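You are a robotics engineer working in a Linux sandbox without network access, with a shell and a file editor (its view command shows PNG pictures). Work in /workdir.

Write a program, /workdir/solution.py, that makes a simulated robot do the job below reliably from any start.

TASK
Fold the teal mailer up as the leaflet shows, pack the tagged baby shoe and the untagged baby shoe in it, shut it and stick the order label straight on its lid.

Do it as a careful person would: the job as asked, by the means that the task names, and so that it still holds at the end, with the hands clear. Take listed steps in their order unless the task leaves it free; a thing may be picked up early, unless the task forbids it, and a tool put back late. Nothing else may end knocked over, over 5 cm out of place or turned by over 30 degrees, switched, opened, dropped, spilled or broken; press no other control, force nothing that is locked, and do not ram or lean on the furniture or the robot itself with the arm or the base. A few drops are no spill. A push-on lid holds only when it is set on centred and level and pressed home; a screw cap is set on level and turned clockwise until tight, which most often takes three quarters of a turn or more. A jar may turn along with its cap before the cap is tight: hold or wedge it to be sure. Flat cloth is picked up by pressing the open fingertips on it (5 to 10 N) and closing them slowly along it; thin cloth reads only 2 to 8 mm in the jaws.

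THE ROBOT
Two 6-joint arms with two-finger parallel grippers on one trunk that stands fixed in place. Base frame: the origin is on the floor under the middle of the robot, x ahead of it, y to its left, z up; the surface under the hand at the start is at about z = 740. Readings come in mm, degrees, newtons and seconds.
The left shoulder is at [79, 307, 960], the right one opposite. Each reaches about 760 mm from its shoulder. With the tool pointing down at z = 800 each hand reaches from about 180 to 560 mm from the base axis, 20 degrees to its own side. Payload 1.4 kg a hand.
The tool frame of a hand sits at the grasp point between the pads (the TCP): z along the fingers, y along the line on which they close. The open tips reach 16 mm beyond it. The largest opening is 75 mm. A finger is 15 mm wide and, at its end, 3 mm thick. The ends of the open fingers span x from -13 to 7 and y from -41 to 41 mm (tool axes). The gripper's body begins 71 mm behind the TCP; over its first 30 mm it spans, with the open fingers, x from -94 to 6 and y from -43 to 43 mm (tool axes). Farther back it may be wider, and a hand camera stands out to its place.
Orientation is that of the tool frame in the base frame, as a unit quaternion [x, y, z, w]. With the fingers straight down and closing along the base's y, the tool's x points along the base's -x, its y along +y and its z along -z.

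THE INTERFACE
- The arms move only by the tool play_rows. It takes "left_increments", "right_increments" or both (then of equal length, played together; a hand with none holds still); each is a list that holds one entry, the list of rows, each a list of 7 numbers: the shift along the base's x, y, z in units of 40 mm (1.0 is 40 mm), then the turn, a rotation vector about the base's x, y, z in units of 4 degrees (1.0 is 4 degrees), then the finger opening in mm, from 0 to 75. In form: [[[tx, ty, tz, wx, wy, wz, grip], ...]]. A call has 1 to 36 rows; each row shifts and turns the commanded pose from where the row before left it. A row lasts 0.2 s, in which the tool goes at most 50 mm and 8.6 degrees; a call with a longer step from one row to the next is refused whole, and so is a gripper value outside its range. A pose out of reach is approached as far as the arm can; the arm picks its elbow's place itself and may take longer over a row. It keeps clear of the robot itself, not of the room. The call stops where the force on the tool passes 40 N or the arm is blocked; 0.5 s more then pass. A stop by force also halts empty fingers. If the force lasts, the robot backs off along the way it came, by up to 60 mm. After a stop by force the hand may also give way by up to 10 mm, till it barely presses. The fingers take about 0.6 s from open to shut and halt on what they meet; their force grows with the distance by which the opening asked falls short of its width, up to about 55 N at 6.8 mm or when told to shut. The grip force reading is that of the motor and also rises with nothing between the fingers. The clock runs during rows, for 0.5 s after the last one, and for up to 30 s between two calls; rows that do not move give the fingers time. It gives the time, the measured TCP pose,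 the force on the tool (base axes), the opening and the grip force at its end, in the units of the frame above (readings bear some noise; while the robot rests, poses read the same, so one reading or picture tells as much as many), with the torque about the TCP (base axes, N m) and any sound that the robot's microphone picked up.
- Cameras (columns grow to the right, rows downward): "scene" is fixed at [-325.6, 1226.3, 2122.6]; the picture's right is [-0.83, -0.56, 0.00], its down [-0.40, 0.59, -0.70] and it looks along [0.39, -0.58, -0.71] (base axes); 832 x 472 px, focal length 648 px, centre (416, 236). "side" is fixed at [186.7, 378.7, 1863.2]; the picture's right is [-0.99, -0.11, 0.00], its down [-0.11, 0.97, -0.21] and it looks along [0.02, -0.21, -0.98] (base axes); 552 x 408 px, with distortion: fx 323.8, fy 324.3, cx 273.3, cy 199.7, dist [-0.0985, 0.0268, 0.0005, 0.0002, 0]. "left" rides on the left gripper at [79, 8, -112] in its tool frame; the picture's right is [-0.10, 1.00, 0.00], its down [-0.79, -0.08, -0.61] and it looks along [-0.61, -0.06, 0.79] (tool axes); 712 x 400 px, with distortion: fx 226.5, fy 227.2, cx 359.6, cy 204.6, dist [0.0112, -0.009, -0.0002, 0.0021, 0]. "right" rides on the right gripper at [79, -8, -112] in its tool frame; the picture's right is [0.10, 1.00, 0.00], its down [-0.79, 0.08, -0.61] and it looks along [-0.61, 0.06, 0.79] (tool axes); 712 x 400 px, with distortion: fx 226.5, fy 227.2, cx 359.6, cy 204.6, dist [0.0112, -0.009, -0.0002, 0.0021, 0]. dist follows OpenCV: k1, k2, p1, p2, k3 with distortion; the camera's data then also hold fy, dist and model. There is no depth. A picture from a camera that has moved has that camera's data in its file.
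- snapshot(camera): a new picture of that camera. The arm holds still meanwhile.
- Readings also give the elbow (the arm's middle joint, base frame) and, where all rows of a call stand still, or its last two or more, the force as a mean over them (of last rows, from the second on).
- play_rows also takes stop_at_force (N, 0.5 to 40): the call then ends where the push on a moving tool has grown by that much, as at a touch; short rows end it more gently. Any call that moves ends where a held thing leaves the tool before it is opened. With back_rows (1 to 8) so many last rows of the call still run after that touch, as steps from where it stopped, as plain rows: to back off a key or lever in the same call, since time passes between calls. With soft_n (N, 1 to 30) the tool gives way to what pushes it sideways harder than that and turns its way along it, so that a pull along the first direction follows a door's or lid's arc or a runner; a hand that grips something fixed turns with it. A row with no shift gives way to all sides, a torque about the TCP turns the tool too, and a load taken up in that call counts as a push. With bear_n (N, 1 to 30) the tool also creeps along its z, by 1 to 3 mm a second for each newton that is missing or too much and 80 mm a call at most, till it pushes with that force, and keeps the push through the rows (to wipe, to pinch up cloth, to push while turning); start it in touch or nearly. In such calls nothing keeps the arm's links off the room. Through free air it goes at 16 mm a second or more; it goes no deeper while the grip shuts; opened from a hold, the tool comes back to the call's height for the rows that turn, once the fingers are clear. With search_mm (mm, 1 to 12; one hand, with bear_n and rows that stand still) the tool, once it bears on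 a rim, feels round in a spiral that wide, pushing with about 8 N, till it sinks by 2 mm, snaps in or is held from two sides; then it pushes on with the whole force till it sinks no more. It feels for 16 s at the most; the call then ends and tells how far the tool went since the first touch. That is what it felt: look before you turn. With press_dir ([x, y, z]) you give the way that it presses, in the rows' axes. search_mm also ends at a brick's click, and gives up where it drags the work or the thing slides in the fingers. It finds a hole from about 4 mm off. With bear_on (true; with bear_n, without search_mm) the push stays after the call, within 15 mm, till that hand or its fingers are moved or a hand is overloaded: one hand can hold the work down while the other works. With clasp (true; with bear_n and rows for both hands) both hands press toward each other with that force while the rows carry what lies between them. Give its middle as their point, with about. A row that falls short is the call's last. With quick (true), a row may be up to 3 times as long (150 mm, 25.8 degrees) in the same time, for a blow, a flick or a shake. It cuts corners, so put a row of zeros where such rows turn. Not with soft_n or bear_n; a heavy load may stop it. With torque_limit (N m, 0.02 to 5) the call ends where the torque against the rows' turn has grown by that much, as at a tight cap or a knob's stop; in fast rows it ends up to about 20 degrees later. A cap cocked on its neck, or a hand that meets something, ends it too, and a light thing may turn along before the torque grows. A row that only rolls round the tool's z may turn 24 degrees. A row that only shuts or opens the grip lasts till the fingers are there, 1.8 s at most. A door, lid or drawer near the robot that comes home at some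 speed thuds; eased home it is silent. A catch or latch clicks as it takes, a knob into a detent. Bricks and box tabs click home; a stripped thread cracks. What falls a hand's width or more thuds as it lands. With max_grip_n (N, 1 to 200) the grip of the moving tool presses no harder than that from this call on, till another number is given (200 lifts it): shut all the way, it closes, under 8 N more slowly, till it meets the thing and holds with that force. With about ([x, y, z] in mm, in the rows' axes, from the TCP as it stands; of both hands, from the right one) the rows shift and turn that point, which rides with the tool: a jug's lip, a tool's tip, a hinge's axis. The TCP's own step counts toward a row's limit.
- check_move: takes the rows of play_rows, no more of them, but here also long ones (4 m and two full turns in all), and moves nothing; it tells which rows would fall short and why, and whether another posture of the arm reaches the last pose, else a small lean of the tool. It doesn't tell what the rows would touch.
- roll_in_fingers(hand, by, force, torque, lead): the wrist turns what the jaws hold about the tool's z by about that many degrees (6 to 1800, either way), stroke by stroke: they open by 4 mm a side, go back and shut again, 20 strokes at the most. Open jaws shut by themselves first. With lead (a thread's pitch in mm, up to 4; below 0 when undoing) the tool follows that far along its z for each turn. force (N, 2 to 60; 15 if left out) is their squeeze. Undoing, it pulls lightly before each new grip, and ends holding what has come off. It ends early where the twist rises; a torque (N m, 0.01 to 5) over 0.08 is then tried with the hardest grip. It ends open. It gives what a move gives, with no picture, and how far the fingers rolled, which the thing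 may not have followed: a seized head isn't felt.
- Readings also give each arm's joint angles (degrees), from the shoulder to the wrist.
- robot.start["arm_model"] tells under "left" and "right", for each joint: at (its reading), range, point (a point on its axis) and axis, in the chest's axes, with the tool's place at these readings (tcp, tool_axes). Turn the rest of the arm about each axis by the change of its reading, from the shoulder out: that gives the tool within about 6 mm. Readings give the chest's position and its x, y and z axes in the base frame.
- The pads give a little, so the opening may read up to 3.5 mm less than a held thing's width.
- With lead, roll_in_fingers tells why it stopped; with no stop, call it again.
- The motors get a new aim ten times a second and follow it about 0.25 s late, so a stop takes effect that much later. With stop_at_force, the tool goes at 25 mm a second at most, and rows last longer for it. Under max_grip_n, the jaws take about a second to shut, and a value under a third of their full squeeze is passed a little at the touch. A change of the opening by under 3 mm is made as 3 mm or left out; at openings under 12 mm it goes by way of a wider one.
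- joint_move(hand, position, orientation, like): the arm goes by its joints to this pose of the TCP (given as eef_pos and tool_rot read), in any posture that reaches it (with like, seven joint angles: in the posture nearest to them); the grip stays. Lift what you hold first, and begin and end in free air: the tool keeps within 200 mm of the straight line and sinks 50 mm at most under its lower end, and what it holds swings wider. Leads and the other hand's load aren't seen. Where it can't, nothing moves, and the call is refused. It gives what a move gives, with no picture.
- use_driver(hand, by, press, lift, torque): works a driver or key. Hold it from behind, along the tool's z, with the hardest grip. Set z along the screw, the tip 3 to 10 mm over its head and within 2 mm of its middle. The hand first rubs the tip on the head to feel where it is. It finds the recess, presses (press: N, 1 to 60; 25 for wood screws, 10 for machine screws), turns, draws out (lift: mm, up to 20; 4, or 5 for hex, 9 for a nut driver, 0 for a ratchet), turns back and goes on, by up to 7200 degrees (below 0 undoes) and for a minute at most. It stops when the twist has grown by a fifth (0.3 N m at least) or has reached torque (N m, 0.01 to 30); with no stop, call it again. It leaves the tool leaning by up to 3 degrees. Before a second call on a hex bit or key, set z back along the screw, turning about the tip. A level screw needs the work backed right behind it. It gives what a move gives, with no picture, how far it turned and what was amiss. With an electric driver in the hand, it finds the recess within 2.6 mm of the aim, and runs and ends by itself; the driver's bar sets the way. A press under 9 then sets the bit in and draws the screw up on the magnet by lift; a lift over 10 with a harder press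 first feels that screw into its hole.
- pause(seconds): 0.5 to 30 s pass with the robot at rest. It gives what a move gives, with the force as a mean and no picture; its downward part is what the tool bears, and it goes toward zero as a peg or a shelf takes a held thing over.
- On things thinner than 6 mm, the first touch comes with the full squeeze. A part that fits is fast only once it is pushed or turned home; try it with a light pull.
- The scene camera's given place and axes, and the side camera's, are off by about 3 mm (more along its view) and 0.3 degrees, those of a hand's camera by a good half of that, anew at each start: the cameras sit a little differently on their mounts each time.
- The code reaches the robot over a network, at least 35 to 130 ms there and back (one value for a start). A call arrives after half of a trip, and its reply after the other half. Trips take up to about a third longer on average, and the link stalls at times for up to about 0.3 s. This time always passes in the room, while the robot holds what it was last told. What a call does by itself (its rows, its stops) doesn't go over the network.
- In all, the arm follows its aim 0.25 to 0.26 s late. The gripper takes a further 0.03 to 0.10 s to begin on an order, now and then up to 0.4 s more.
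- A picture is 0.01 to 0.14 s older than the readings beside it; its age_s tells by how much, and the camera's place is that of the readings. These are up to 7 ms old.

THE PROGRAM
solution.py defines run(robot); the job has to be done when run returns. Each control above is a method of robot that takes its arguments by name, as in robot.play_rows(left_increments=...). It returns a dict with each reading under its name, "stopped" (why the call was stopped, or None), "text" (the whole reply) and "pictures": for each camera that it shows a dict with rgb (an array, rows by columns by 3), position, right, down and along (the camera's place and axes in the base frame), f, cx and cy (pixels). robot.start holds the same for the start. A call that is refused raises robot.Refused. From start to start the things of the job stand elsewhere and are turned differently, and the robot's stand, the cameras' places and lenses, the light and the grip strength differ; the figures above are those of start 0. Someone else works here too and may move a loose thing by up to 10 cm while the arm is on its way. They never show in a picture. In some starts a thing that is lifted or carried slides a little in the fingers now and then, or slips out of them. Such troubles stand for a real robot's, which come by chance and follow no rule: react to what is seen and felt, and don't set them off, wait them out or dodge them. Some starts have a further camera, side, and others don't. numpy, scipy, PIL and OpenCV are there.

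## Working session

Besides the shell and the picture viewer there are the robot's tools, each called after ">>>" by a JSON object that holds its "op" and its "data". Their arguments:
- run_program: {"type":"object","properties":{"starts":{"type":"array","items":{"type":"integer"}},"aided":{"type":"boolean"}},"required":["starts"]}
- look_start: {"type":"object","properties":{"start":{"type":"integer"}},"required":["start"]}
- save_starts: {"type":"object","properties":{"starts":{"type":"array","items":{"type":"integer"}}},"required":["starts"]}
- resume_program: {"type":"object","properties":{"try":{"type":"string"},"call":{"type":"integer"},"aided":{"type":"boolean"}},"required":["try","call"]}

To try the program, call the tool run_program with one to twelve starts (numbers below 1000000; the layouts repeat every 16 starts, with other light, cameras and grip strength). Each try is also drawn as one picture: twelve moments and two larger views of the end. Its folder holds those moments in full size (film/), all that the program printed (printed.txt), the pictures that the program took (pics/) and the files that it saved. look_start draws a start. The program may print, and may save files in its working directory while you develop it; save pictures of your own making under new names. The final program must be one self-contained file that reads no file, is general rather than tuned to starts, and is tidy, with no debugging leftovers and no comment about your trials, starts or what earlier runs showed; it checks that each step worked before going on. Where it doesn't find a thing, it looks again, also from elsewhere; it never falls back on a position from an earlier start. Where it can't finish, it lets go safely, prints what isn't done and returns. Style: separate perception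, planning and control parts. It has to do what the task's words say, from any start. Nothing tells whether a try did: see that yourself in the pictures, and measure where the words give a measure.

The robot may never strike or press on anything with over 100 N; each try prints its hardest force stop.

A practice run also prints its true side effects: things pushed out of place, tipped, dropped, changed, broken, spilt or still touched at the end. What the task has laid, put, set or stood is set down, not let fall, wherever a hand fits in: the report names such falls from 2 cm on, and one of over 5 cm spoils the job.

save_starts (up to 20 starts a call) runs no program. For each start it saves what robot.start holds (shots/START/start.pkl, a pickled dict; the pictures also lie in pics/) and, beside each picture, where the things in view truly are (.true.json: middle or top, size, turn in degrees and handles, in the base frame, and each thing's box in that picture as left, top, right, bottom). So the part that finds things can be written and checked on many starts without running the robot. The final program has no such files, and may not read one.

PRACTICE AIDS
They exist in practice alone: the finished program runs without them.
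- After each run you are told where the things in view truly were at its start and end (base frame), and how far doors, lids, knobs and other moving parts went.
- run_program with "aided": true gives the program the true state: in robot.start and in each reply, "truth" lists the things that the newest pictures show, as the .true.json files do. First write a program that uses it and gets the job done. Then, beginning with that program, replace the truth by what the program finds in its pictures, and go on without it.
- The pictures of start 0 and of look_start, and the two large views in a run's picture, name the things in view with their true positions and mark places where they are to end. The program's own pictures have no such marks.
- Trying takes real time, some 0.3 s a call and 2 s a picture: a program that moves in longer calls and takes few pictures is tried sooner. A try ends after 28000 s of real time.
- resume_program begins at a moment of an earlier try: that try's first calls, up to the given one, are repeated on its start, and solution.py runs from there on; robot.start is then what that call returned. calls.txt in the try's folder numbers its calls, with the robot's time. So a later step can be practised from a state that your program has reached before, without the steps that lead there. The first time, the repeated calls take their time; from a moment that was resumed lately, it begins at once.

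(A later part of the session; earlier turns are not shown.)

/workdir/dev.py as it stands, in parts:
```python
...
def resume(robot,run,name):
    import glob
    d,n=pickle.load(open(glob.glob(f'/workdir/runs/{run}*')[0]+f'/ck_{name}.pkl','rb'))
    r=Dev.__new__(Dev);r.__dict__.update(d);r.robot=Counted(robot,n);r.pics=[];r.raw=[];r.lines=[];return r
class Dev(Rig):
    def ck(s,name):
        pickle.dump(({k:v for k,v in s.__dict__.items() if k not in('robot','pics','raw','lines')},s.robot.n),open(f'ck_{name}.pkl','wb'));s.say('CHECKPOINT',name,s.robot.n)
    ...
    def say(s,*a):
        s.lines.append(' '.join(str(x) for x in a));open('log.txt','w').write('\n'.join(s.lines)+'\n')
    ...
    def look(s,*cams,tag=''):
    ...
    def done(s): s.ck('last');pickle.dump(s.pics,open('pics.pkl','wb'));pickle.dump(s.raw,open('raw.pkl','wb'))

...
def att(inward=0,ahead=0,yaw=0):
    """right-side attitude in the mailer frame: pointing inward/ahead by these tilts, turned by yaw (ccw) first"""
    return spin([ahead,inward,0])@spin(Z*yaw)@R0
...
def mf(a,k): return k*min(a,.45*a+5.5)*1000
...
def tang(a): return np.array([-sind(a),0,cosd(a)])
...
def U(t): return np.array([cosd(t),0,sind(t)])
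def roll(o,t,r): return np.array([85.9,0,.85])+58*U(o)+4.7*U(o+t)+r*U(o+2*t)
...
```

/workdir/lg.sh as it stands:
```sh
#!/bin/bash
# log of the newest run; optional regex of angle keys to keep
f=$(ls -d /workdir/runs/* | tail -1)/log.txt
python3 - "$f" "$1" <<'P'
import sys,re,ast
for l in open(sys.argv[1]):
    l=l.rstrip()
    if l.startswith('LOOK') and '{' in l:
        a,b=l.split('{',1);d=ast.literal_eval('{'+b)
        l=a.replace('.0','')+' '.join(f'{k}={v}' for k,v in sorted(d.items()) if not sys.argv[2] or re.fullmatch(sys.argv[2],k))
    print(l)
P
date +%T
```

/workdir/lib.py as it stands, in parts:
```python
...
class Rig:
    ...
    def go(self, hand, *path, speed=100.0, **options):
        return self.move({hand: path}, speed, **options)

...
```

```bash
cd /workdir && cat src/a_geometry.py src/b_mailer.py src/d_control.py
```

```text
import cv2
import numpy as np
from scipy.optimize import least_squares
from scipy.spatial.transform import Rotation

# =============================================================================
# Geometry (mm and degrees; poses are 4 x 4 matrices)
# =============================================================================

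X, Y, Z = np.eye(3)
HANDS = ("left", "right")
SIDE = {"left": 1, "right": -1}
TABLE_Z = 740.0


class Failed(Exception):
    """A step could not be done."""


def unit(v):
    v = np.asarray(v, float)
    return v / np.linalg.norm(v, axis=-1, keepdims=True)


def cosd(angle):
    return np.cos(np.radians(angle))


def sind(angle):
    return np.sin(np.radians(angle))


def wrap(angle):
    return (angle + 180.0) % 360.0 - 180.0


def pose(rotation=np.eye(3), position=(0, 0, 0)):
    matrix = np.eye(4)
    matrix[:3, :3] = rotation
    matrix[:3, 3] = position
    return matrix


def shift(x=0.0, y=0.0, z=0.0):
    return pose(position=(x, y, z))


def spin(vector):
    """Rotation matrix of a rotation vector in degrees."""
    return cv2.Rodrigues(np.radians(np.asarray(vector, float)))[0]


def spin_vector(rotation):
    return np.degrees(Rotation.from_matrix(rotation).as_rotvec())


def turn(axis, angle, about=(0, 0, 0)):
    rotation = spin(np.asarray(axis, float) * angle)
    return pose(rotation, np.asarray(about) - rotation @ about)


def invert(matrix):
    return pose(matrix[:3, :3].T, -matrix[:3, :3].T @ matrix[:3, 3])


def apply(matrix, points):
    return np.asarray(points, float) @ matrix[:3, :3].T + matrix[:3, 3]


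def planar(x, y, yaw):
    """Frame lying on the table."""
    return shift(x, y, TABLE_Z) @ turn(Z, yaw)


def heading(matrix):
    return np.degrees(np.arctan2(matrix[1, 0], matrix[0, 0]))


def gap(a, b):
    """Distance and angle between two poses."""
    return (np.linalg.norm(a[:3, 3] - b[:3, 3]),
            np.linalg.norm(spin_vector(b[:3, :3] @ a[:3, :3].T)))


def blend(a, b, t):
    rotation = spin(t * spin_vector(b[:3, :3] @ a[:3, :3].T)) @ a[:3, :3]
    return pose(rotation, a[:3, 3] + t * (b[:3, 3] - a[:3, 3]))


def place(rotation, tool_point, target):
    """Tool pose of this rotation that puts a point of the tool on the target."""
    return pose(rotation, np.asarray(target, float) - rotation @ tool_point)


# =============================================================================
# Arm kinematics
# =============================================================================

DOWN = np.diag([-1.0, 1.0, -1.0])
JOINT_RANGE = np.array([[-148, 173], [-88, 118], [22, 175], [-88, 88], [2, 178], [-118, 118.0]])
UPPER_ARM = 264.0
FOREARM = np.array([245.0, 0.0, 60.0])
WRIST = 74.0
WRIST_IN_TOOL = np.array([-44.0, 0.0, -166.3])


def arm_root(hand):
    return np.array([60.0, 300.0 * SIDE[hand], 960.0])


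def chain(hand, q):
    """Tool pose, and the places of shoulder, elbow and the two wrist joints."""
    side = SIDE[hand]
    swing = spin(Z * -side * q[0])
    shoulder = arm_root(hand) + swing @ (20.0, 0, 0)
    elbow = shoulder + swing @ spin(Y * q[1]) @ (0, 0, UPPER_ARM)
    wrist = elbow + swing @ spin(Y * (q[1] + q[2] - 90)) @ FOREARM
    pitched = swing @ spin(Y * (q[1] + q[2] + q[3] - 180))
    cross = wrist - pitched @ (0, 0, WRIST)
    rotation = pitched @ spin(X * side * (q[4] - 90)) @ spin(Z * side * q[5]) @ DOWN
    return pose(rotation, cross - rotation @ WRIST_IN_TOOL), np.array([shoulder, elbow, wrist, cross])


def forward(hand, q):
    return chain(hand, q)[0]


def inverse(hand, tool):
    """Joint angles for a tool pose; a pose beyond reach gives a straight elbow."""
    side = SIDE[hand]
    cross = apply(tool, WRIST_IN_TOOL) - arm_root(hand)
    azimuth = np.degrees(np.arctan2(cross[1], cross[0]))
    m = spin(Z * -azimuth) @ tool[:3, :3] @ DOWN
    lean = np.degrees(np.arcsin(np.clip(-m[1, 2], -1, 1)))
    pitch = np.degrees(np.arctan2(m[0, 2], m[2, 2]))
    roll = np.degrees(np.arctan2(m[1, 0], m[1, 1]))
    out = np.hypot(cross[0], cross[1]) - 20 + WRIST * sind(pitch)
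    up = cross[2] + WRIST * cosd(pitch)
    forearm = np.linalg.norm(FOREARM)
    bend = np.arccos(np.clip((out**2 + up**2 - UPPER_ARM**2 - forearm**2) / (2 * UPPER_ARM * forearm), -1, 1))
    shoulder = np.degrees(np.arctan2(out, up)
                          - np.arctan2(forearm * np.sin(bend), UPPER_ARM + forearm * np.cos(bend)))
    elbow = np.degrees(bend + np.arctan2(FOREARM[2], FOREARM[0]))
    return np.array([-side * azimuth, shoulder, elbow, pitch + 180 - shoulder - elbow,
                     90 + side * lean, side * roll])


def joint_torque(hand, q, point, force):
    """Torques (N m) with which the joints make a point of the tool exert a force."""
    tool, (shoulder, elbow, wrist, cross) = chain(hand, q)
    side = SIDE[hand]
    swing = spin(Z * -side * q[0])
    pitched = swing @ spin(Y * (q[1] + q[2] + q[3] - 180))
    axes = np.array([-side * Z, *[swing[:, 1]] * 3, side * pitched[:, 0], -side * tool[:3, 2]])
    levers = apply(tool, point) - np.array([arm_root(hand), shoulder, elbow, wrist, cross, cross])
    return np.cross(axes, levers) @ force / 1000


def joint_margin(q):
    return min((q - JOINT_RANGE[:, 0]).min(), (JOINT_RANGE[:, 1] - q).min())


def gravity_torque(hand, q):
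    """Rough torque (N m) of the arm's own weight on each joint."""
    tool, joints = chain(hand, q)
    swing = spin(Z * -SIDE[hand] * q[0])
    out = joints @ swing[:, 0]
    grip = apply(tool, (-44, 0, -100))
    masses = np.array([1.3, 1.0, 0.5, 1.0])
    places = np.array([out[:2].mean(), out[1:3].mean(), out[3], grip @ swing[:, 0]])
    pitching = [masses[i:] @ (places[i:] - out[i]) for i in range(3)]
    leaning = -SIDE[hand] * (grip - joints[3]) @ swing[:, 1] * cosd(q[1] + q[2] + q[3] - 180)
    return 0.00981 * np.array([0, *pitching, leaning, 0])


def beads(a, b, radius, count):
    """Spheres (x, y, z, radius) along a line."""
    return np.c_[np.linspace(a, b, count), np.broadcast_to(radius, count)]


_FINGER = np.vstack([beads((3, 2, 13), (-3, 11, -60), np.linspace(3, 12, 8), 8),
                     beads((-5, 2, 13), (-74, 11, -60), np.linspace(3, 12, 10), 10),
                     beads((-20, 8, -40), (-35, 8, -40), 9, 2), beads((-20, 11, -60), (-56, 11, -60), 12, 3)])
_BODY = np.vstack([beads((-78, y, -86), (-10, y, -86), 20, 4) for y in (-27, 0, 27)]
                  + [beads((-44, 0, -120), (-44, 0, -175), 33, 3), beads((0, 0, -125), (65, 0, -125), 15, 4),
                     [[88, 0, -124, 24]]])


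def arm_spheres(hand, q, opening):
    """Spheres that cover an arm from the elbow on; the fingers come first."""
    tool, (shoulder, elbow, wrist, cross) = chain(hand, q)
    local = np.vstack([(_FINGER + (0, opening / 2, 0, 0)) * (1, sign, 1, 1) for sign in (1, -1)] + [_BODY])
    swing = spin(Z * -SIDE[hand] * q[0])
    ahead = np.cross(swing[:, 1], unit(wrist - cross))
    crook = elbow + swing @ spin(Y * (q[1] + q[2] - 90)) @ (50, 0, FOREARM[2])
    return np.vstack([np.c_[apply(tool, local[:, :3]), local[:, 3]],
                      beads(cross + 45 * ahead, cross + 72 * ahead, 37, 2), [[*wrist, 50]],
                      beads(crook, wrist, 38, 5), [[*elbow, 50]]])


def clearance(a, b):
    """Smallest gap between two sets of spheres."""
    return (np.linalg.norm(a[:, None, :3] - b[:, :3], axis=2) - a[:, 3:] - b[:, 3]).min()


class ArmModel:
    """Maps motor readings to the true poses of a hand and its camera."""

    PLAY = np.array([0.18, 0.06, 0.03, 0.08, 0.08, 0.08])
    PRIOR = np.array([0.0] * 12 + [0.05, 0.03, 0.25, 0.2])
    SPREAD = np.array([3.0] * 6 + [2.5] * 3 + [0.17] * 3 + [0.1] * 4)

    def __init__(self, hand, mount):
        self.hand = hand
        self.mount = mount
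        self.params = self.PRIOR.copy()
        self.finger_shift = np.zeros(3)

    def joint_error(self, params, torque, lag):
        return params[:6] + np.r_[0, params[12:16], 0] * torque + self.PLAY * np.tanh(lag / 0.2)

    def camera_mount(self, params):
        return pose(spin(params[9:12]) @ self.mount[:3, :3], self.mount[:3, 3] + params[6:9])

    def camera(self, posture, params=None):
        params = self.params if params is None else params
        q, torque, lag = posture
        return forward(self.hand, q + self.joint_error(params, torque, lag)) @ self.camera_mount(params)

    def camera_in_tool(self):
        return shift(*self.finger_shift) @ self.mount

    def tool(self, posture):
        return self.camera(posture) @ invert(self.camera_in_tool())

    def joints(self, tool):
        """Motor angles at which the fingers truly take this pose."""
        q = inverse(self.hand, tool @ self.camera_in_tool() @ invert(self.camera_mount(self.params)))
        return q - self.joint_error(self.params, gravity_torque(self.hand, q - self.params[:6]), 0.0)


# =============================================================================
# The mailer (its frame: middle of the base, x to its right, y toward the lid)
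# =============================================================================

CARD = 1.7
WALL_Y, WALL_H = 62.0, 58.1
SIDE_X, TOP_X, INNER_X, INNER_END = 85.9, 143.9, 148.6, 205.5
EAR_X, EAR_END = 83.3, 140.8
LID_Y, TUCK_Y, TUCK_END = 120.1, 241.8, 294.8
WING_X, WING_END = 77.4, 127.5

_FRONT = [(0, -108.8), (4.5, -109.7), (8.2, -112.2), (10.6, -115.8), (11.5, -120.1), (EAR_X, -120.1)]
_EAR = [(EAR_X, 118.9), (117, 116.4), (EAR_END, 103.1), (EAR_END, 64.0)]
_INNER = [(INNER_X, -59.7), (INNER_END, -56.9), (INNER_END, 56.9), (INNER_X, 59.7)]
_WING = [(80, 121.5), (95.6, 129.5), (107.6, 141.3), (118.9, 158.1), (WING_END, 175.3), (WING_END, 220),
         (WING_X, 237.8)]
_TUCK = [(73.4, TUCK_Y), (73.4, 273), (71, 283), (64.4, 290.9), (53, TUCK_END), (0, TUCK_END)]


def mirrored(half):
    """A symmetric outline from its right half, counter-clockwise."""
    half = np.array(half, float)
    return np.vstack([half, (half * (-1, 1))[::-1][half[::-1, 0] > 0]])


BLANK_OUTLINE = mirrored(_FRONT + [(x, -y) for x, y in _EAR] + [(TOP_X, -WALL_Y)] + _INNER + [(TOP_X, WALL_Y)]
                         + _EAR[::-1] + _WING + _TUCK)


def _panels():
    """Name -> (parent, a point on the crease, the way the flat panel runs from it, corners)."""
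    panels = {
        "base": (None, (0, 0), (0, 0), mirrored([(SIDE_X, -WALL_Y), (SIDE_X, WALL_Y)])),
        "front": ("base", (0, -WALL_Y), (0, -1), mirrored(_FRONT + [(EAR_X, -WALL_Y)])),
        "back": ("base", (0, WALL_Y), (0, 1), mirrored([(EAR_X, WALL_Y), (EAR_X, LID_Y)])),
        "lid": ("back", (0, LID_Y), (0, 1), mirrored([(WING_X, LID_Y), (WING_X, TUCK_Y)])),
        "tuck": ("lid", (0, TUCK_Y), (0, 1), mirrored(_TUCK))}
    ear = np.array(_EAR + [(EAR_X, 64.0)])
    halves = {
        "front ear": ("front", EAR_X, (ear * (1, -1))),
        "back ear": ("back", EAR_X, ear[::-1]),
        "outer": ("base", SIDE_X, [(SIDE_X, -WALL_Y), (TOP_X, -WALL_Y), (TOP_X, WALL_Y), (SIDE_X, WALL_Y)]),
        "top": ("outer", TOP_X, [(TOP_X, -60.0), (INNER_X, -59.7), (INNER_X, 59.7), (TOP_X, 60.0)]),
        "inner": ("top", INNER_X, _INNER),
        "wing": ("lid", WING_X, [(WING_X, 121.5)] + _WING)}
    for hand in HANDS:
        sign = -SIDE[hand]
        for name, (parent, x, corners) in halves.items():
            parent = parent if parent in panels else f"{hand} {parent}"
            panels[f"{hand} {name}"] = (parent, (sign * x, 0), (sign, 0), (np.array(corners) * (sign, 1))[::sign])
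    return panels


PANELS = _panels()


class Mailer:
    """Where the mailer lies and how far each of its creases is folded."""

    def __init__(self, frame, folds=None):
        self.frame = frame
        self.folds = {name: 0.0 for name in PANELS} | (folds or {})

    def with_folds(self, folds):
        return Mailer(self.frame, self.folds | folds)

    def panel_frames(self):
        """For each panel the pose that takes its place in the flat blank to the room."""
        frames = {None: self.frame}
        for name, (parent, crease, run, _) in PANELS.items():
            frames[name] = frames[parent] @ turn((run[1], -run[0], 0), self.folds[name], (*crease, CARD / 2))
        del frames[None]
        return frames

    def polygons(self):
        return {name: apply(frame, np.c_[PANELS[name][3], np.full(len(PANELS[name][3]), CARD / 2)])
                for name, frame in self.panel_frames().items()}


# =============================================================================
# Control
# =============================================================================

class Way:
    """A waypoint: tool pose, finger opening and the force (N) that a point of the tool is to exert."""

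    def __init__(self, tool=None, opening=None, push=(0, 0, 0), point=(0, 0, 16)):
        self.tool, self.opening = tool, opening
        self.push, self.point = np.asarray(push, float), np.asarray(point, float)


def pushing_torque(hand, tool, point, push):
    """Joint torques for a push, lessened where the soft joints would trail the command too far."""
    q = inverse(hand, tool)
    torque = joint_torque(hand, q, point, push)
    lead = gap(forward(hand, q), forward(hand, q + torque / Arm.STIFFNESS))[0]
    return torque * min(1.0, Arm.LONGEST_LEAD / (lead + 1e-6))


class Arm:
    """What is known of one arm: its model, its readings and what it was last told."""

    FRICTION = np.array([0.3, 0.4, 0.35, 0.38, 0.44, 0.38])
    FRICTION_PER_LOAD = np.array([0.04, 0.055, 0.06, 0.15, 0.25, 0.15])
    STIFFNESS = np.radians([80.0, 80.0, 80.0, 10.0, 10.0, 10.0])
    LONGEST_LEAD = 92.0

    def __init__(self, hand, start):
        self.hand = hand
        self.reading = start
        tool = pose(np.array(start["arm_model"][hand]["tool_axes"]).T, start[hand + "_eef_pos"])
        self.model = ArmModel(hand, invert(tool) @ Picture(start["pictures"][hand]).pose)
        self.opening = min(75.0, self.width)
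        self.rebase()

    def read_pose(self):
        return pose(Rotation.from_quat(self.reading[self.hand + "_tool_rot"]).as_matrix(),
                    self.reading[self.hand + "_eef_pos"])

    def posture(self):
        q = inverse(self.hand, self.read_pose())
        return q, gravity_torque(self.hand, q), q - inverse(self.hand, self.command)

    @property
    def tool(self):
        """Where the fingers truly are."""
        return self.model.tool(self.posture())

    @property
    def goal(self):
        """Where the fingers were last sent."""
        return self.model.tool((self.aim, gravity_torque(self.hand, self.aim), 0.0))

    @property
    def width(self):
        return self.reading[self.hand + "_width"]

    @property
    def force(self):
        return np.array(self.reading[self.hand + "_force"])

    def command_for(self, q, opening, torque):
        """Commanded pose that sends the joints to q with this torque, their friction made up for."""
        self.slack = np.clip(self.slack + (q - self.aim) / 0.2, -1, 1)
        self.trim = self.trim * np.exp(-np.abs(q - self.aim) / 8)
        self.aim, self.opening, self.torque = q, opening, torque
        friction = self.FRICTION + self.FRICTION_PER_LOAD * np.abs(torque - gravity_torque(self.hand, q))
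        wanted = q + friction * self.slack + self.trim + torque / self.STIFFNESS
        return forward(self.hand, np.clip(wanted, JOINT_RANGE[:, 0] + 0.5, JOINT_RANGE[:, 1] - 0.5))

    def row_to(self, command):
        step = (command[:3, 3] - self.command[:3, 3]) / 40
        twist = spin_vector(command[:3, :3] @ self.command[:3, :3].T) / 4
        self.command = command
        return [float(v) for v in (*step, *twist, np.clip(self.opening, 0, 75))]

    def rebase(self):
        """After a stop the robot's command is where the arm stands."""
        self.command = self.read_pose()
        self.aim = self.posture()[0]
        self.trim, self.slack, self.torque = np.zeros((3, 6))


class Rig:
    """Both arms: moves through true poses, and pictures with true camera poses."""

    def __init__(self, robot):
        self.robot = robot
        self.arms = {hand: Arm(hand, robot.start) for hand in HANDS}
        self.cameras = list(robot.start["pictures"])

    def __getitem__(self, hand):
        return self.arms[hand]

    def take(self, reply):
        for arm in self.arms.values():
            arm.reading = reply
        return reply

    def snapshot(self, camera):
        picture = Picture(self.robot.snapshot(camera=camera)["pictures"][camera])
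        if camera in HANDS:
            picture.taken_by(self[camera])
        return picture

    def play(self, tracks, **options):
        """Plays lists of (joint angles, opening, torque), one per hand. False if the robot stopped early."""
        rows = {hand: [] for hand in tracks}
        for steps in zip(*tracks.values()):
            legs = {hand: (self[hand].command, self[hand].command_for(*step)) for hand, step in zip(tracks, steps)}
            count = int(np.ceil((np.array([gap(*leg) for leg in legs.values()]) / (49.0, 8.5)).max() + 1e-9))
            for hand, leg in legs.items():
                rows[hand] += [self[hand].row_to(blend(*leg, (i + 1) / count)) for i in range(count)]
        for first in range(0, len(next(iter(rows.values()))), 36):
            batch = {hand + "_increments": [rows[hand][first:first + 36]] for hand in rows}
            reply = self.take(self.robot.play_rows(**batch, **options))
            if reply["stopped"] or "out of reach" in reply["text"]:
                for hand in HANDS if reply["stopped"] else tracks:
                    self[hand].rebase()
                return False
        return True

    def move(self, paths, speed=100.0, **options):
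        """Goes through waypoints, each a tool pose or a Way; the hands keep in step."""
        tracks = {hand: [] for hand in paths}
        last = {hand: (self[hand].goal, self[hand].opening, self[hand].torque) for hand in paths}
        for index in range(max(len(path) for path in paths.values())):
            ends = dict(last)
            for hand, path in paths.items():
                if index < len(path):
                    way = path[index] if isinstance(path[index], Way) else Way(path[index])
                    tool = last[hand][0] if way.tool is None else way.tool
                    ends[hand] = (tool, last[hand][1] if way.opening is None else way.opening,
                                  pushing_torque(hand, tool, way.point, way.push))
            gaps = np.array([(*gap(last[hand][0], ends[hand][0]),
                              np.abs((ends[hand][2] - last[hand][2]) / Arm.STIFFNESS).max())
                             for hand in paths]).max(axis=0)
            count = int(max(1, np.ceil(gaps / (0.2 * speed, min(6.0, 0.08 * speed), 1.5)).max()))
            for hand in paths:
                for t in np.arange(1, count + 1) / count:
                    q = self[hand].model.joints(blend(last[hand][0], ends[hand][0], t))
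                    if joint_margin(q) < -3:
                        raise Failed(f"the {hand} hand cannot reach where it is needed")
                    tracks[hand].append((q, *(a + t * (b - a) for a, b in zip(last[hand][1:], ends[hand][1:]))))
            last = ends
        return self.play(tracks, **options)

    def go(self, hand, *path, speed=100.0, **options):
        return self.move({hand: path}, speed, **options)

    def grip(self, hand, opening, **options):
        self.play({hand: [(self[hand].aim, opening, self[hand].torque)] * 2}, **options)
        return self[hand].width

    def settle(self, *hands, within=1.0, tries=4):
        """Trims the commands of free hands until they rest where they were sent."""
        for _ in range(tries):
            off = [self[hand] for hand in hands if gap(self[hand].tool, self[hand].goal)[0] > within]
            if not off:
                break
            for arm in off:
                error = arm.aim - arm.posture()[0]
                behind = error * arm.slack > 0
                arm.trim = np.clip(arm.trim + np.where(behind, 0.9, 0.3) * error, -2.0, 2.0)
                arm.slack = np.where(np.abs(error) > 0.12, np.sign(error), arm.slack)
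            self.play({arm.hand: [(arm.aim, arm.opening, arm.torque)] for arm in off})
```

```bash
cd /workdir && cat src/c_perception.py && cat util.py show.py dry.py && ls runs | tail -5 && ls runs/052*/ && cat tmp/s051.py
```

```text
# =============================================================================
# Perception
# =============================================================================

class Picture:
    """A picture with its camera's lens and pose."""

    def __init__(self, data):
        self.rgb = np.asarray(data["rgb"])
        self.height, self.width = self.rgb.shape[:2]
        self.focal = np.array([data["f"], data.get("fy", data["f"])], float)
        self.centre = np.array([data["cx"], data["cy"]], float)
        self.distortion = np.array(data.get("dist", np.zeros(5)), float)
        axes = np.array([data["right"], data["down"], data["along"]], float).T
        self.pose = pose(Rotation.from_matrix(axes).as_matrix(), data["position"])
        self.hand = self.posture = self.opening = None

    def taken_by(self, arm):
        self.hand, self.posture, self.opening = arm.hand, arm.posture(), arm.width
        self.pose = arm.model.camera(self.posture)

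    def project(self, points, camera=None):
        """Pixels of points; those behind the camera or far off its axis come out far outside."""
        local = apply(invert(self.pose if camera is None else camera), points)
        depth = np.maximum(local[..., 2], 1e-3)
        x, y = local[..., 0] / depth, local[..., 1] / depth
        k1, k2, p1, p2, k3 = self.distortion
        r2 = np.minimum(x * x + y * y, 3.6)
        radial = 1 + r2 * (k1 + r2 * (k2 + r2 * k3))
        xc, yc = np.clip(x, -2, 2), np.clip(y, -2, 2)
        u = x * radial + 2 * p1 * xc * yc + p2 * (r2 + 2 * xc * xc)
        v = y * radial + p1 * (r2 + 2 * yc * yc) + 2 * p2 * xc * yc
        return np.clip(np.stack([u, v], -1) * self.focal + self.centre, -2e4, 2e4)

    def rays(self, pixels, camera=None):
        lens = np.array([[self.focal[0], 0, self.centre[0]], [0, self.focal[1], self.centre[1]], [0, 0, 1]])
        flat = cv2.undistortPoints(np.asarray(pixels, float).reshape(-1, 1, 2), lens, self.distortion)[:, 0]
        return unit(np.c_[flat, np.ones(len(flat))] @ (self.pose if camera is None else camera)[:3, :3].T)

    def at_height(self, pixels, z):
        rays = self.rays(pixels)
        return self.pose[:3, 3] + rays * ((z - self.pose[2, 3]) / rays[:, 2:])

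    def inside(self, pixels, border=4):
        return ((pixels >= border) & (pixels <= np.array([self.width, self.height]) - 1 - border)).all(-1)


def sample(image, pixels):
    """Bilinear values of an image on a two-dimensional array of pixels."""
    pixels = pixels.astype(np.float32)
    return cv2.remap(image, pixels[..., 0], pixels[..., 1], cv2.INTER_LINEAR, borderMode=cv2.BORDER_REPLICATE)


def tealness(rgb):
    rgb = rgb.astype(np.float32)
    return (rgb[..., 1] + rgb[..., 2]) / 2 - rgb[..., 0]


def outline_samples(polygon, spacing=4.0):
    """Points along a counter-clockwise polygon, with their outward normals."""
    points, normals = [], []
    for a, b in zip(polygon, np.roll(polygon, -1, axis=0)):
        length = np.linalg.norm(b - a)
        if length >= 6:
            along = (b - a) / length
            for distance in np.linspace(2.5, length - 2.5, max(1, int(length / spacing))):
                points.append([*(a + along * distance), 0])
                normals.append([along[1], -along[0], 0])
    return np.array(points), np.array(normals)


def edge_normals(picture, camera, points, normals, tangents):
    """Pixels of edge points, and the unit image normals that point out of the shape."""
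    pixels = picture.project(points, camera)
    along = picture.project(points + tangents, camera) - pixels
    across = np.c_[along[:, 1], -along[:, 0]] / (np.linalg.norm(along, axis=1, keepdims=True) + 1e-9)
    outward = ((picture.project(points + normals, camera) - pixels) * across).sum(1)
    return pixels, across * np.sign(outward)[:, None]


def find_edges(image, pixels, normals, span, level=0.0, contrast=12.0):
    """Searches along the normals for a fall from above the level to below it."""
    offsets = np.arange(-span - 3, span + 3.01, 0.5)
    profile = sample(image, pixels[:, None] + normals[:, None] * offsets[None, :, None]) - level
    fall = (profile[:, 4:-8] - profile[:, 8:-4]) * ((profile[:, :-12] > contrast) & (profile[:, 12:] < -contrast))
    best = np.clip(fall.argmax(1), 1, fall.shape[1] - 2)
    before, peak, after = (fall[np.arange(len(best)), best + k] for k in (-1, 0, 1))
    found = (peak > 0.7 * contrast) & (before > 0) & (after > 0)
    fraction = np.clip(0.5 * (before - after) / (before - 2 * peak + after - 1e-6), -1, 1)
    return pixels + normals * (offsets[best + 6] + 0.5 * fraction)[:, None], found


def robust_steps(residuals, count, scale, damping, rounds=4):
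    """Gauss-Newton from zero with Cauchy weights; gives the solution and its residuals."""
    x = np.zeros(count)
    for _ in range(rounds):
        r = residuals(x)
        jacobian = np.array([(residuals(x + 1e-3 * e) - r) / 1e-3 for e in np.eye(count)]).T
        weight = 1 / (1 + (r / scale) ** 2)
        x = x - np.linalg.solve(jacobian.T @ (jacobian * weight[:, None]) + np.diag(damping),
                                jacobian.T @ (weight * r) + damping * x)
    return x, residuals(x)


def fit_blank(picture, camera, spans=(25, 16, 10, 6, 4, 3, 3)):
    """Pose of the camera over the flat blank and the outline points that it sees, or None."""
    image = cv2.GaussianBlur(tealness(picture.rgb), (0, 0), 0.6)
    points, normals = outline_samples(BLANK_OUTLINE)
    tangents = np.cross(Z, normals)
    for span in spans:
        facing = ((camera[:3, 3] - points) * normals).sum(1) > 0
        points[:, 2] = np.where(facing, CARD / 2, CARD)
        pixels, across = edge_normals(picture, camera, points, normals, tangents)
        edges, found = find_edges(image, pixels, across, span)
        found &= picture.inside(pixels)
        if found.sum() < 40:
            return None

        def moved(x):
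            return pose(spin(x[:3]) @ camera[:3, :3], camera[:3, 3] + x[3:])

        step, errors = robust_steps(
            lambda x: ((picture.project(points[found], moved(x)) - edges[found]) * across[found]).sum(1),
            6, span / 5, np.array([0.03] * 3 + [0.003] * 3))
        camera = moved(step)
    good = np.abs(errors) < 1.0
    return (camera, points[found][good]) if good.sum() >= 60 and good.mean() > 0.75 else None


FINGERTIPS = np.array([[5.5, -39.7, 16.0], [5.5, 39.7, 16.0]])


def fingertip_pixels(picture, mount):
    """Pixels of the two open fingertips in a hand camera's picture."""
    image = picture.rgb.max(2).astype(np.float32)
    tips = []
    for u, v in np.round(picture.project(FINGERTIPS, mount)).astype(int):
        patch = cv2.resize(image[v - 14:v + 22, u - 18:u + 18], None, fx=4, fy=4, interpolation=cv2.INTER_CUBIC)
        level = (np.percentile(patch[-40:], 15) + np.median(patch[:24])) / 2
        labels = cv2.connectedComponents((patch < level).astype(np.uint8))[1]
        rows, columns = np.nonzero(labels == np.bincount(labels[-8:].ravel(), minlength=2)[1:].argmax() + 1)
        if len(rows) < 100:
            return np.full((2, 2), np.nan)
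        near = (rows >= rows.min() + 6) & (rows < rows.min() + 22)
        tips.append([u - 18.5 + (columns[near].mean() + 0.5) / 4, v - 14.5 + rows.min() / 4])
    return np.array(tips)


def calibrate_fingers(model, pictures):
    """Finds where the camera sits relative to the fingertips."""
    tips = np.nanmedian([fingertip_pixels(p, model.mount) for p in pictures], axis=0)
    model.finger_shift = least_squares(
        lambda x: np.r_[(pictures[0].project(FINGERTIPS, shift(*x) @ model.mount) - tips).ravel() / 0.3, x / 2.5],
        np.zeros(3)).x


def calibrate_arms(models, views, blank):
    """Fits both arm models and the blank's frame to views (picture, camera over the blank, points)."""
    size = len(ArmModel.PRIOR)
    seen = [(picture, points[::len(points) // 16], camera) for picture, camera, points in views]
    seen = [(picture, points, picture.project(points, camera)) for picture, points, camera in seen]
    start = np.array([blank[0, 3], blank[1, 3], heading(blank)])

    def residuals(x):
        params = dict(zip(HANDS, x[3:].reshape(2, size)))
        frame = planar(*x[:3])
        errors = [(picture.project(apply(frame, points),
                                   models[picture.hand].camera(picture.posture, params[picture.hand]))
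                   - pixels).ravel() * 4 / np.sqrt(len(points)) for picture, points, pixels in seen]
        priors = [(params[hand] - ArmModel.PRIOR) / ArmModel.SPREAD for hand in HANDS]
        return np.concatenate(errors + priors + [(x[:3] - start) / (6, 6, 1)])

    fit = least_squares(residuals, np.concatenate([start] + [models[hand].params for hand in HANDS]), max_nfev=8)
    for hand, params in zip(HANDS, fit.x[3:].reshape(2, size)):
        models[hand].params = params
    return planar(*fit.x[:3]), np.sqrt(2 * fit.cost / len(views)) / 4
import numpy as np, cv2, json, pickle, glob
from scipy.spatial.transform import Rotation as Rot
def load(s): return pickle.load(open(f'/workdir/shots/{s}/start.pkl','rb'))
def truth(s):
    th={}
    for f in glob.glob(f'/workdir/shots/{s}/pics/*.true.json'):
        for t in json.load(open(f))['things']: th[t['name']]=t
    return th
def K(p): return np.array([[p['f'],0,p['cx']],[0,p.get('fy',p['f']),p['cy']],[0,0,1.]])
def D(p): return np.array(p.get('dist',[0,0,0,0,0]),float)
def Rc(p): return np.array([p['right'],p['down'],p['along']],float).T
def ray(p,uv):
    n=cv2.undistortPoints(np.array(uv,float).reshape(-1,1,2),K(p),D(p)).reshape(-1,2)
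    d=np.c_[n,np.ones(len(n))]@Rc(p).T
    return d/np.linalg.norm(d,axis=1,keepdims=True)
def proj(p,X):
    Xc=(np.asarray(X,float).reshape(-1,3)-np.array(p['position']))@Rc(p)
    x=Xc[:,0]/Xc[:,2];y=Xc[:,1]/Xc[:,2];k1,k2,p1,p2,k3=D(p);r2=x*x+y*y
    s=1+k1*r2+k2*r2*r2+k3*r2**3
    xd=x*s+2*p1*x*y+p2*(r2+2*x*x);yd=y*s+p1*(r2+2*y*y)+2*p2*x*y
    return np.c_[p['f']*xd+p['cx'],p.get('fy',p['f'])*yd+p['cy']]
def tri(ps,uvs):
    A=np.zeros((3,3));b=np.zeros(3)
    for p,uv in zip(ps,uvs):
        d=ray(p,uv)[0];M=np.eye(3)-np.outer(d,d);A+=M;b+=M@np.array(p['position'])
    return np.linalg.solve(A,b)
def onz(p,uv,z):
    d=ray(p,uv);o=np.array(p['position']);return o+d*((z-o[2])/d[:,2])[:,None]
def ortho(p,z,x0=0,x1=900,y0=-650,y1=750,res=2.):
    X,Y=np.meshgrid(np.arange(x1,x0,-res),np.arange(y1,y0,-res),indexing='ij')
    uv=proj(p,np.c_[X.ravel(),Y.ravel(),np.full(X.size,z)]).astype(np.float32)
    return cv2.remap(p['rgb'],uv[:,0].reshape(X.shape),uv[:,1].reshape(X.shape),cv2.INTER_LINEAR)
def loadpic(path):
    p=json.load(open(path[:-4]+'.json'));p['rgb']=cv2.imread(path)[:,:,::-1].copy();return p
def save(path,rgb): cv2.imwrite(path,np.ascontiguousarray(rgb[:,:,::-1]))
import sys,glob,pickle,cv2,numpy as np
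sys.path.insert(0,'/workdir')
run=sorted(glob.glob('/workdir/runs/*'))[-1] if sys.argv[1]=='-' else glob.glob(f'/workdir/runs/{sys.argv[1]}*')[0]
P=pickle.load(open(run+'/pics.pkl','rb'));ims=[]
for k in sys.argv[2:]:
    tag,c,p=P[int(k)][:3];im=p.rgb[:,:,::-1]
    if c in('left','right'): im=im[::-1,::-1][100:400,106:606]
    else:
        u,v=p.project(np.array([420,-20,800.])).astype(int);w=int(p.focal[0]/np.linalg.norm(p.pose[:3,3]-[420,-20,800])*290);hh=int(w*.6)
        im=cv2.resize(cv2.getRectSubPix(np.ascontiguousarray(im),(2*w,2*hh),(float(u),float(v))),(500,300),interpolation=cv2.INTER_CUBIC)
    im=(255*(im/255.)**.8).astype(np.uint8).copy();cv2.putText(im,f'{k} {c} {tag}',(4,14),0,.5,(0,255,255),1);ims.append(im)
n=3 if len(ims)!=4 else 2
while len(ims)%n and len(ims)>n: ims.append(ims[0]*0)
cv2.imwrite('/workdir/tmp/o.png',np.vstack([np.hstack(ims[i:i+n]) for i in range(0,len(ims),n)]))
"""kinematic dry run of solution.py: python3 dry.py [start]"""
import sys,os,runpy
sys.path.insert(0,'/workdir')
import dev
from dev import *
from util import load,truth
class Fake:
    Refused=RuntimeError
    def __init__(s,n):
        s.start=load(n);s.start['truth']=list(truth(n).values());s.r={k:v for k,v in s.start.items() if k.startswith(('left_','right_'))};s.t=0
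        s.cmd={h:pose(Rotation.from_quat(s.start[h+'_tool_rot']).as_matrix(),s.start[h+'_eef_pos']) for h in HANDS};s.worst={}
    def reply(s): return dict(s.r,stopped=None,text='',clock=s.t,truth=s.start['truth'],pictures=s.start['pictures'])
    def snapshot(s,camera): return s.reply()
    def pause(s,seconds): return s.reply()
    def play_rows(s,**k):
        for h in HANDS:
            for row in k.get(h+'_increments',[[]])[0]:
                assert np.linalg.norm(row[:3])*40<=50*(3 if k.get('quick') else 1) and np.linalg.norm(row[3:6])*4<=8.6*(3 if k.get('quick') else 1),('row too long',row)
                s.t+=.2
        for h in HANDS:
            a=s.rig[h];q=a.aim;T=forward(h,q);s.r[h+'_eef_pos']=T[:3,3];s.r[h+'_tool_rot']=Rotation.from_matrix(T[:3,:3]).as_quat();s.r[h+'_width']=a.opening
        return s.reply()
F=Fake(int(sys.argv[1]) if len(sys.argv)>1 else 3)
play=Rig.play;W={}
def checked(s,tracks,**o):
    F.rig=s
    import traceback
    line=[f.lineno for f in traceback.extract_stack() if f.filename.endswith('solution.py')][-1]
    for i in range(len(next(iter(tracks.values())))):
        S={};v={}
        for h in HANDS:
            q,w,tq=tracks[h][i] if h in tracks else (s[h].aim,s[h].opening,s[h].torque)
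            qt=q+s[h].model.joint_error(s[h].model.params,gravity_torque(h,q),0.);S[h]=arm_spheres(h,qt,w)
            if h in tracks: v['mg'+h[0]]=(joint_margin(q+tq/Arm.STIFFNESS),6);v['tab'+h[0]]=((S[h][46:,2]-S[h][46:,3]).min()-740,6);v['xmin'+h[0]]=((S[h][:-7,0]-S[h][:-7,3]).min(),130)
        v['hh']=(clearance(*S.values()),15)
        for k,(x,lim) in v.items():
            if x<lim: W[line,k]=min(W.get((line,k),1e9),x)
    return play(s,tracks,**o)
Rig.play=checked
Dev.done=lambda s:None;Dev.ck=lambda s,n:None;Dev.say=lambda s,*a:s.lines.append('')
_look=Dev.look
def look(s,*a,**k):
    _look(s,*a,**k);s.ang={}
Dev.look=look;Dev.resync=lambda s:None
os.chdir('/workdir/tmp')
try: runpy.run_path('/workdir/solution.py')['run'](F)
finally: print('dry: time',round(F.t),{f'L{l} {k}':round(v) for (l,k),v in W.items()})
048_start3
049_start3
050_start3
051_start3
052_start3
calls.txt
ck_last.pkl
ck_set.pkl
ck_side1.pkl
film
film.png
log.txt
pics
pics.pkl
printed.txt
raw.pkl
solution.py
import sys
sys.path.insert(0,'/workdir')
from dev import *
def run(robot):
    r=resume(robot,'050','e2')
    try: exp(r)
    finally: r.done()
def exp(r):
    h,g='right','left';tp=[0,0,16]
    r.go(h,r.w(h,att(25),tp,[175,-20,100]),speed=200);r.off(g,90);r.press(h,att(25),[175,-20],14);r.look('scene');r.resync()
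    r.ear(g,-1,13);r.ear(g,1,27);r.ck('ears')
    r.go(g,r.w(g,att(35,0,90),tp,[25,-5,100],w=0),speed=200);r.off(h,50);r.look('scene');r.resync();r.press(g,att(35,0,90),[25,-5],16);r.ck('held4')
    r.side(h);r.ck('side1')
```

```bash
cd /workdir && ./lg.sh 'F|B|lid|R.*' && ls runs/052*/pics runs/052*/film && python3 show.py - 3 5 7 11
```

```text
quick [213.3 -22.1  -1.3] [202.2 -21.6  -0.9] r 56.9 a 44.3
LOOK 0  [352, -25, 741] -88 tilt 0 B=63.7 F=77.5 Rbe=77.1 Rfe=77.7 Ri=25.3 Rt=19.5
LOOK 1  [352, -25, 741] -88 tilt 0 B=63.6 F=77.5 Rbe=77.1 Rfe=77.7 Ri=7.5 Rt=4.2
CHECKPOINT set 205
[129.8 -18.8  85.7]
LOOK 2  [352, -25, 741] -88 tilt 0 B=63.6 F=77.5 Rbe=77.1 Rfe=77.7 Ri=28.6 Ro=32.7 Rt=35.8
[ 70.  -18.8  68.7] [69.8  0.  67.7]
LOOK 3  [352, -25, 741] -88 tilt 0 B=64.0 F=75.8 Rbe=98.8 Rfe=85.1 Ri=28.5 Ro=60.6 Rt=73.2
[ 48.5 -18.2  55.1] [53.3  0.  35.6]
LOOK 5  [352, -25, 741] -88 tilt 0 B=91.1 F=87.2 Rbe=172.0 Rfe=139.0 Ri=28.6 Ro=90.8 Rt=69.4
[ 54.5 -17.5  55.5] [61.6  0.  22.9]
LOOK 7  [352, -25, 741] -88 tilt 0 B=91.2 F=80.8 Rbe=171.4 Rfe=97.8 Ri=41.2 Ro=91.5 Rt=57.8
LOOK 8  [352, -25, 741] -88 tilt 0 B=91.1 F=80.8 Rbe=171.1 Rfe=98.0 Ri=50.5 Ro=91.6 Rt=49.4
w 24.5 [ 70.9 -17.1  55. ]
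LOOK 9  [352, -24, 741] -88 tilt 0 B=91.1 F=80.8 Rbe=170.8 Rfe=98.0 Ri=57.7 Ro=91.6 Rt=42.9
LOOK 10  [352, -24, 741] -88 tilt 0 B=64.0 F=78.0 Rbe=100.8 Rfe=84.2 Ri=29.7 Ro=69.4 Rt=43.3
CHECKPOINT side1 222
CHECKPOINT last 222
15:27:17
runs/052_start3/film:
00_239s.png
01_252s.png
02_252s.png
03_266s.png
04_283s.png
05_299s.png
06_299s.png
07_314s.png
08_317s.png
09_324s.png
10_324s.png
11_324s.png

runs/052_start3/pics:
251_right.json
251_right.png
254_right.json
254_right.png
256_right.json
256_right.png
258_right.json
258_right.png
259_scene.json
259_scene.png
261_right.json
261_right.png
262_scene.json
262_scene.png
264_right.json
264_right.png
266_right.json
266_right.png
268_right.json
268_right.png
270_right.json
270_right.png
271_scene.json
271_scene.png
```

View /workdir/tmp/o.png

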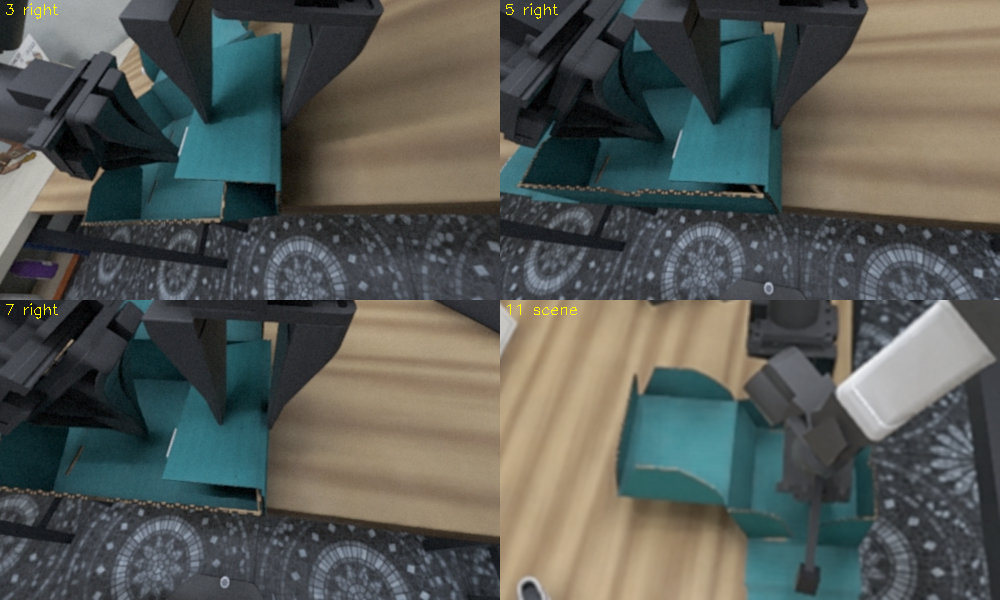

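View /workdir/runs/052_start3/film.png

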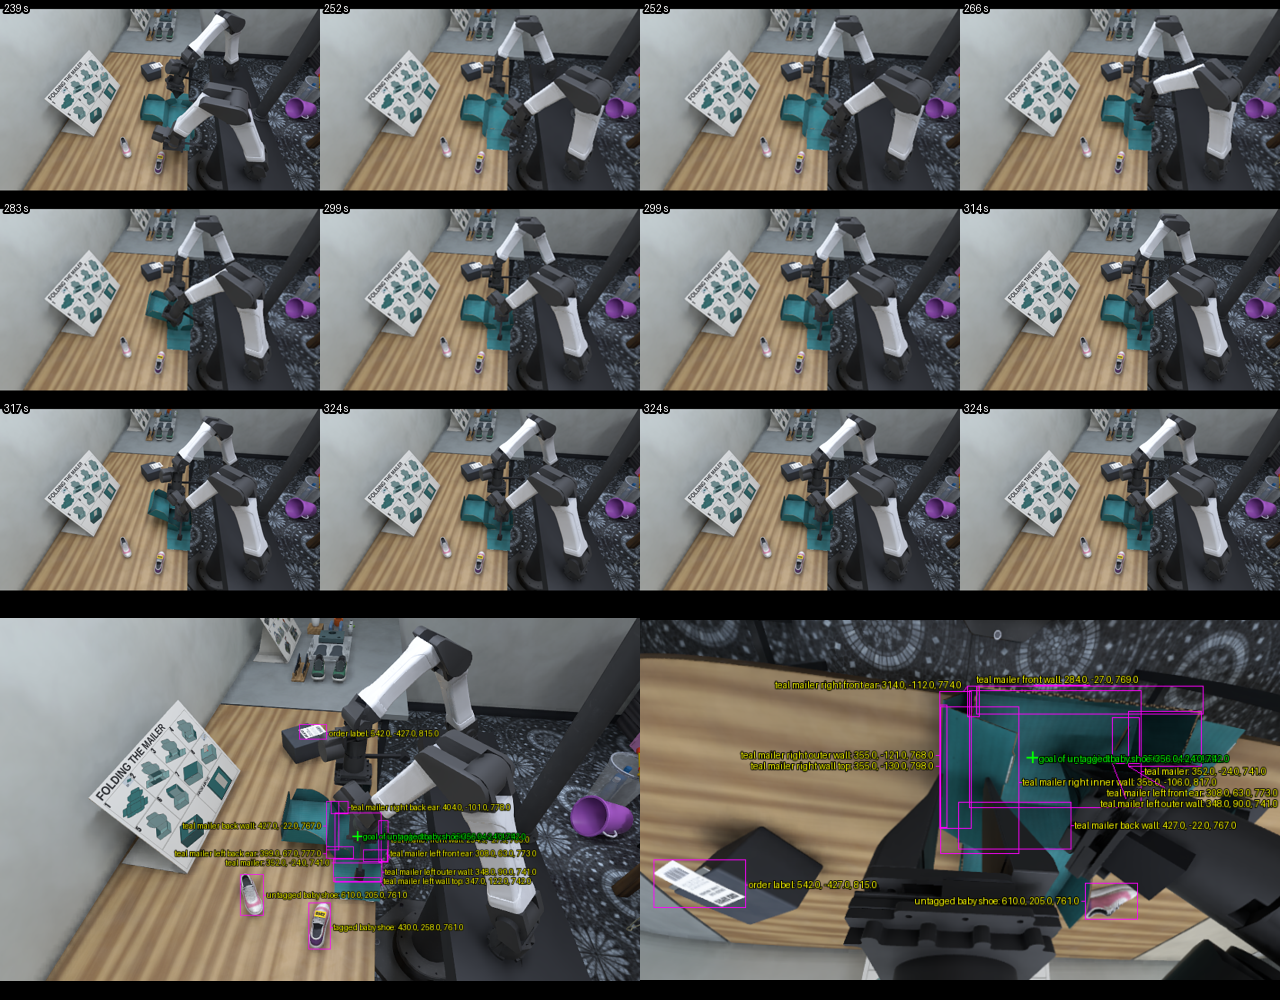

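```bash
cd /workdir
cat > solution.py <<'E'
import sys
sys.path.insert(0,'/workdir')
from dev import *
def run(robot):
    r=resume(robot,'052','set')
    try: exp(r)
    finally: r.done()
def exp(r):
    h='right';y=-20;Yv=y*Y
    r.go(h,*[r.w(h,att(tl),[3,30,9],roll(o,t,57)+Yv,mf(t,.002)/57*tang(o+2*t)-F*U(o+2*t)) for o,t,F,tl in((2,4,0,0),(2,4,3,0),(6,13,3,0),(14,21,2,0),(25,27,1,8),(34,31,0,20))],speed=40);r.look(h)
    def L(p,tl,w,f=(0,0,0)): return r.w(h,att(tl),[0,w/2+3,16],np.array(p)+Yv,f,w=w)
    r.go(h,L([170,0,80],30,25),L([205,0,50],45,0),L([200,0,18],50,0),speed=100);r.look(h)
    r.go(h,*[L(roll(o,12,15),50,w,mf(o,.002)/72*tang(o+6)*k) for o,w,k in((10,0,0),(20,0,1),(35,8,1),(50,20,1),(65,30,1),(80,33,1),(90,33,1))],speed=50);r.say(r.now(h,[0,19.5,16]),roll(90,12,15));r.look(h,'scene');r.ck('up')
    def O(z,tl,w,f,x=86.8): return r.w(h,att(tl),[0,-w/2,16],[x,y,z],f,w=w)
    r.go(h,O(50,50,36,[-2,0,0]),O(50,35,38,[-2,0,-1]),speed=40);r.say(r.now(h,[0,-19,16]));r.look(h)
    r.go(h,O(49,20,38,[-1.5,0,-2.5]),speed=40);r.say(r.now(h,[0,-19,16]));r.look(h)
    r.go(h,O(45,8,36,[-1,0,-3.5]),O(33,0,28,[-.5,0,-3.5]),speed=40);r.say(r.now(h,[0,-14,16]));r.look(h)
    r.go(h,O(22,0,14,[-1,0,-2]),speed=40);r.say(r.now(h,[0,-7,16]));r.look(h)
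    C=r.w(h,att(0),[0,0,16],[83.5,y,20],[-1,0,0],w=0);r.go(h,C,C,C,speed=30);r.say('w',r[h].width,r.now(h,[0,0,16]));r.look(h)
    R=att(0);r.go(h,r.w(h,R,[0,0,16],[83.5,y,20],w=30),r.w(h,R,[0,0,16],[83.5,y,20]),r.w(h,R,[0,0,16],[83.5,y,90]),speed=100);r.look(h,'scene');r.ck('side1')
E
python3 dry.py
```

```text
dry: time 15 {}
```

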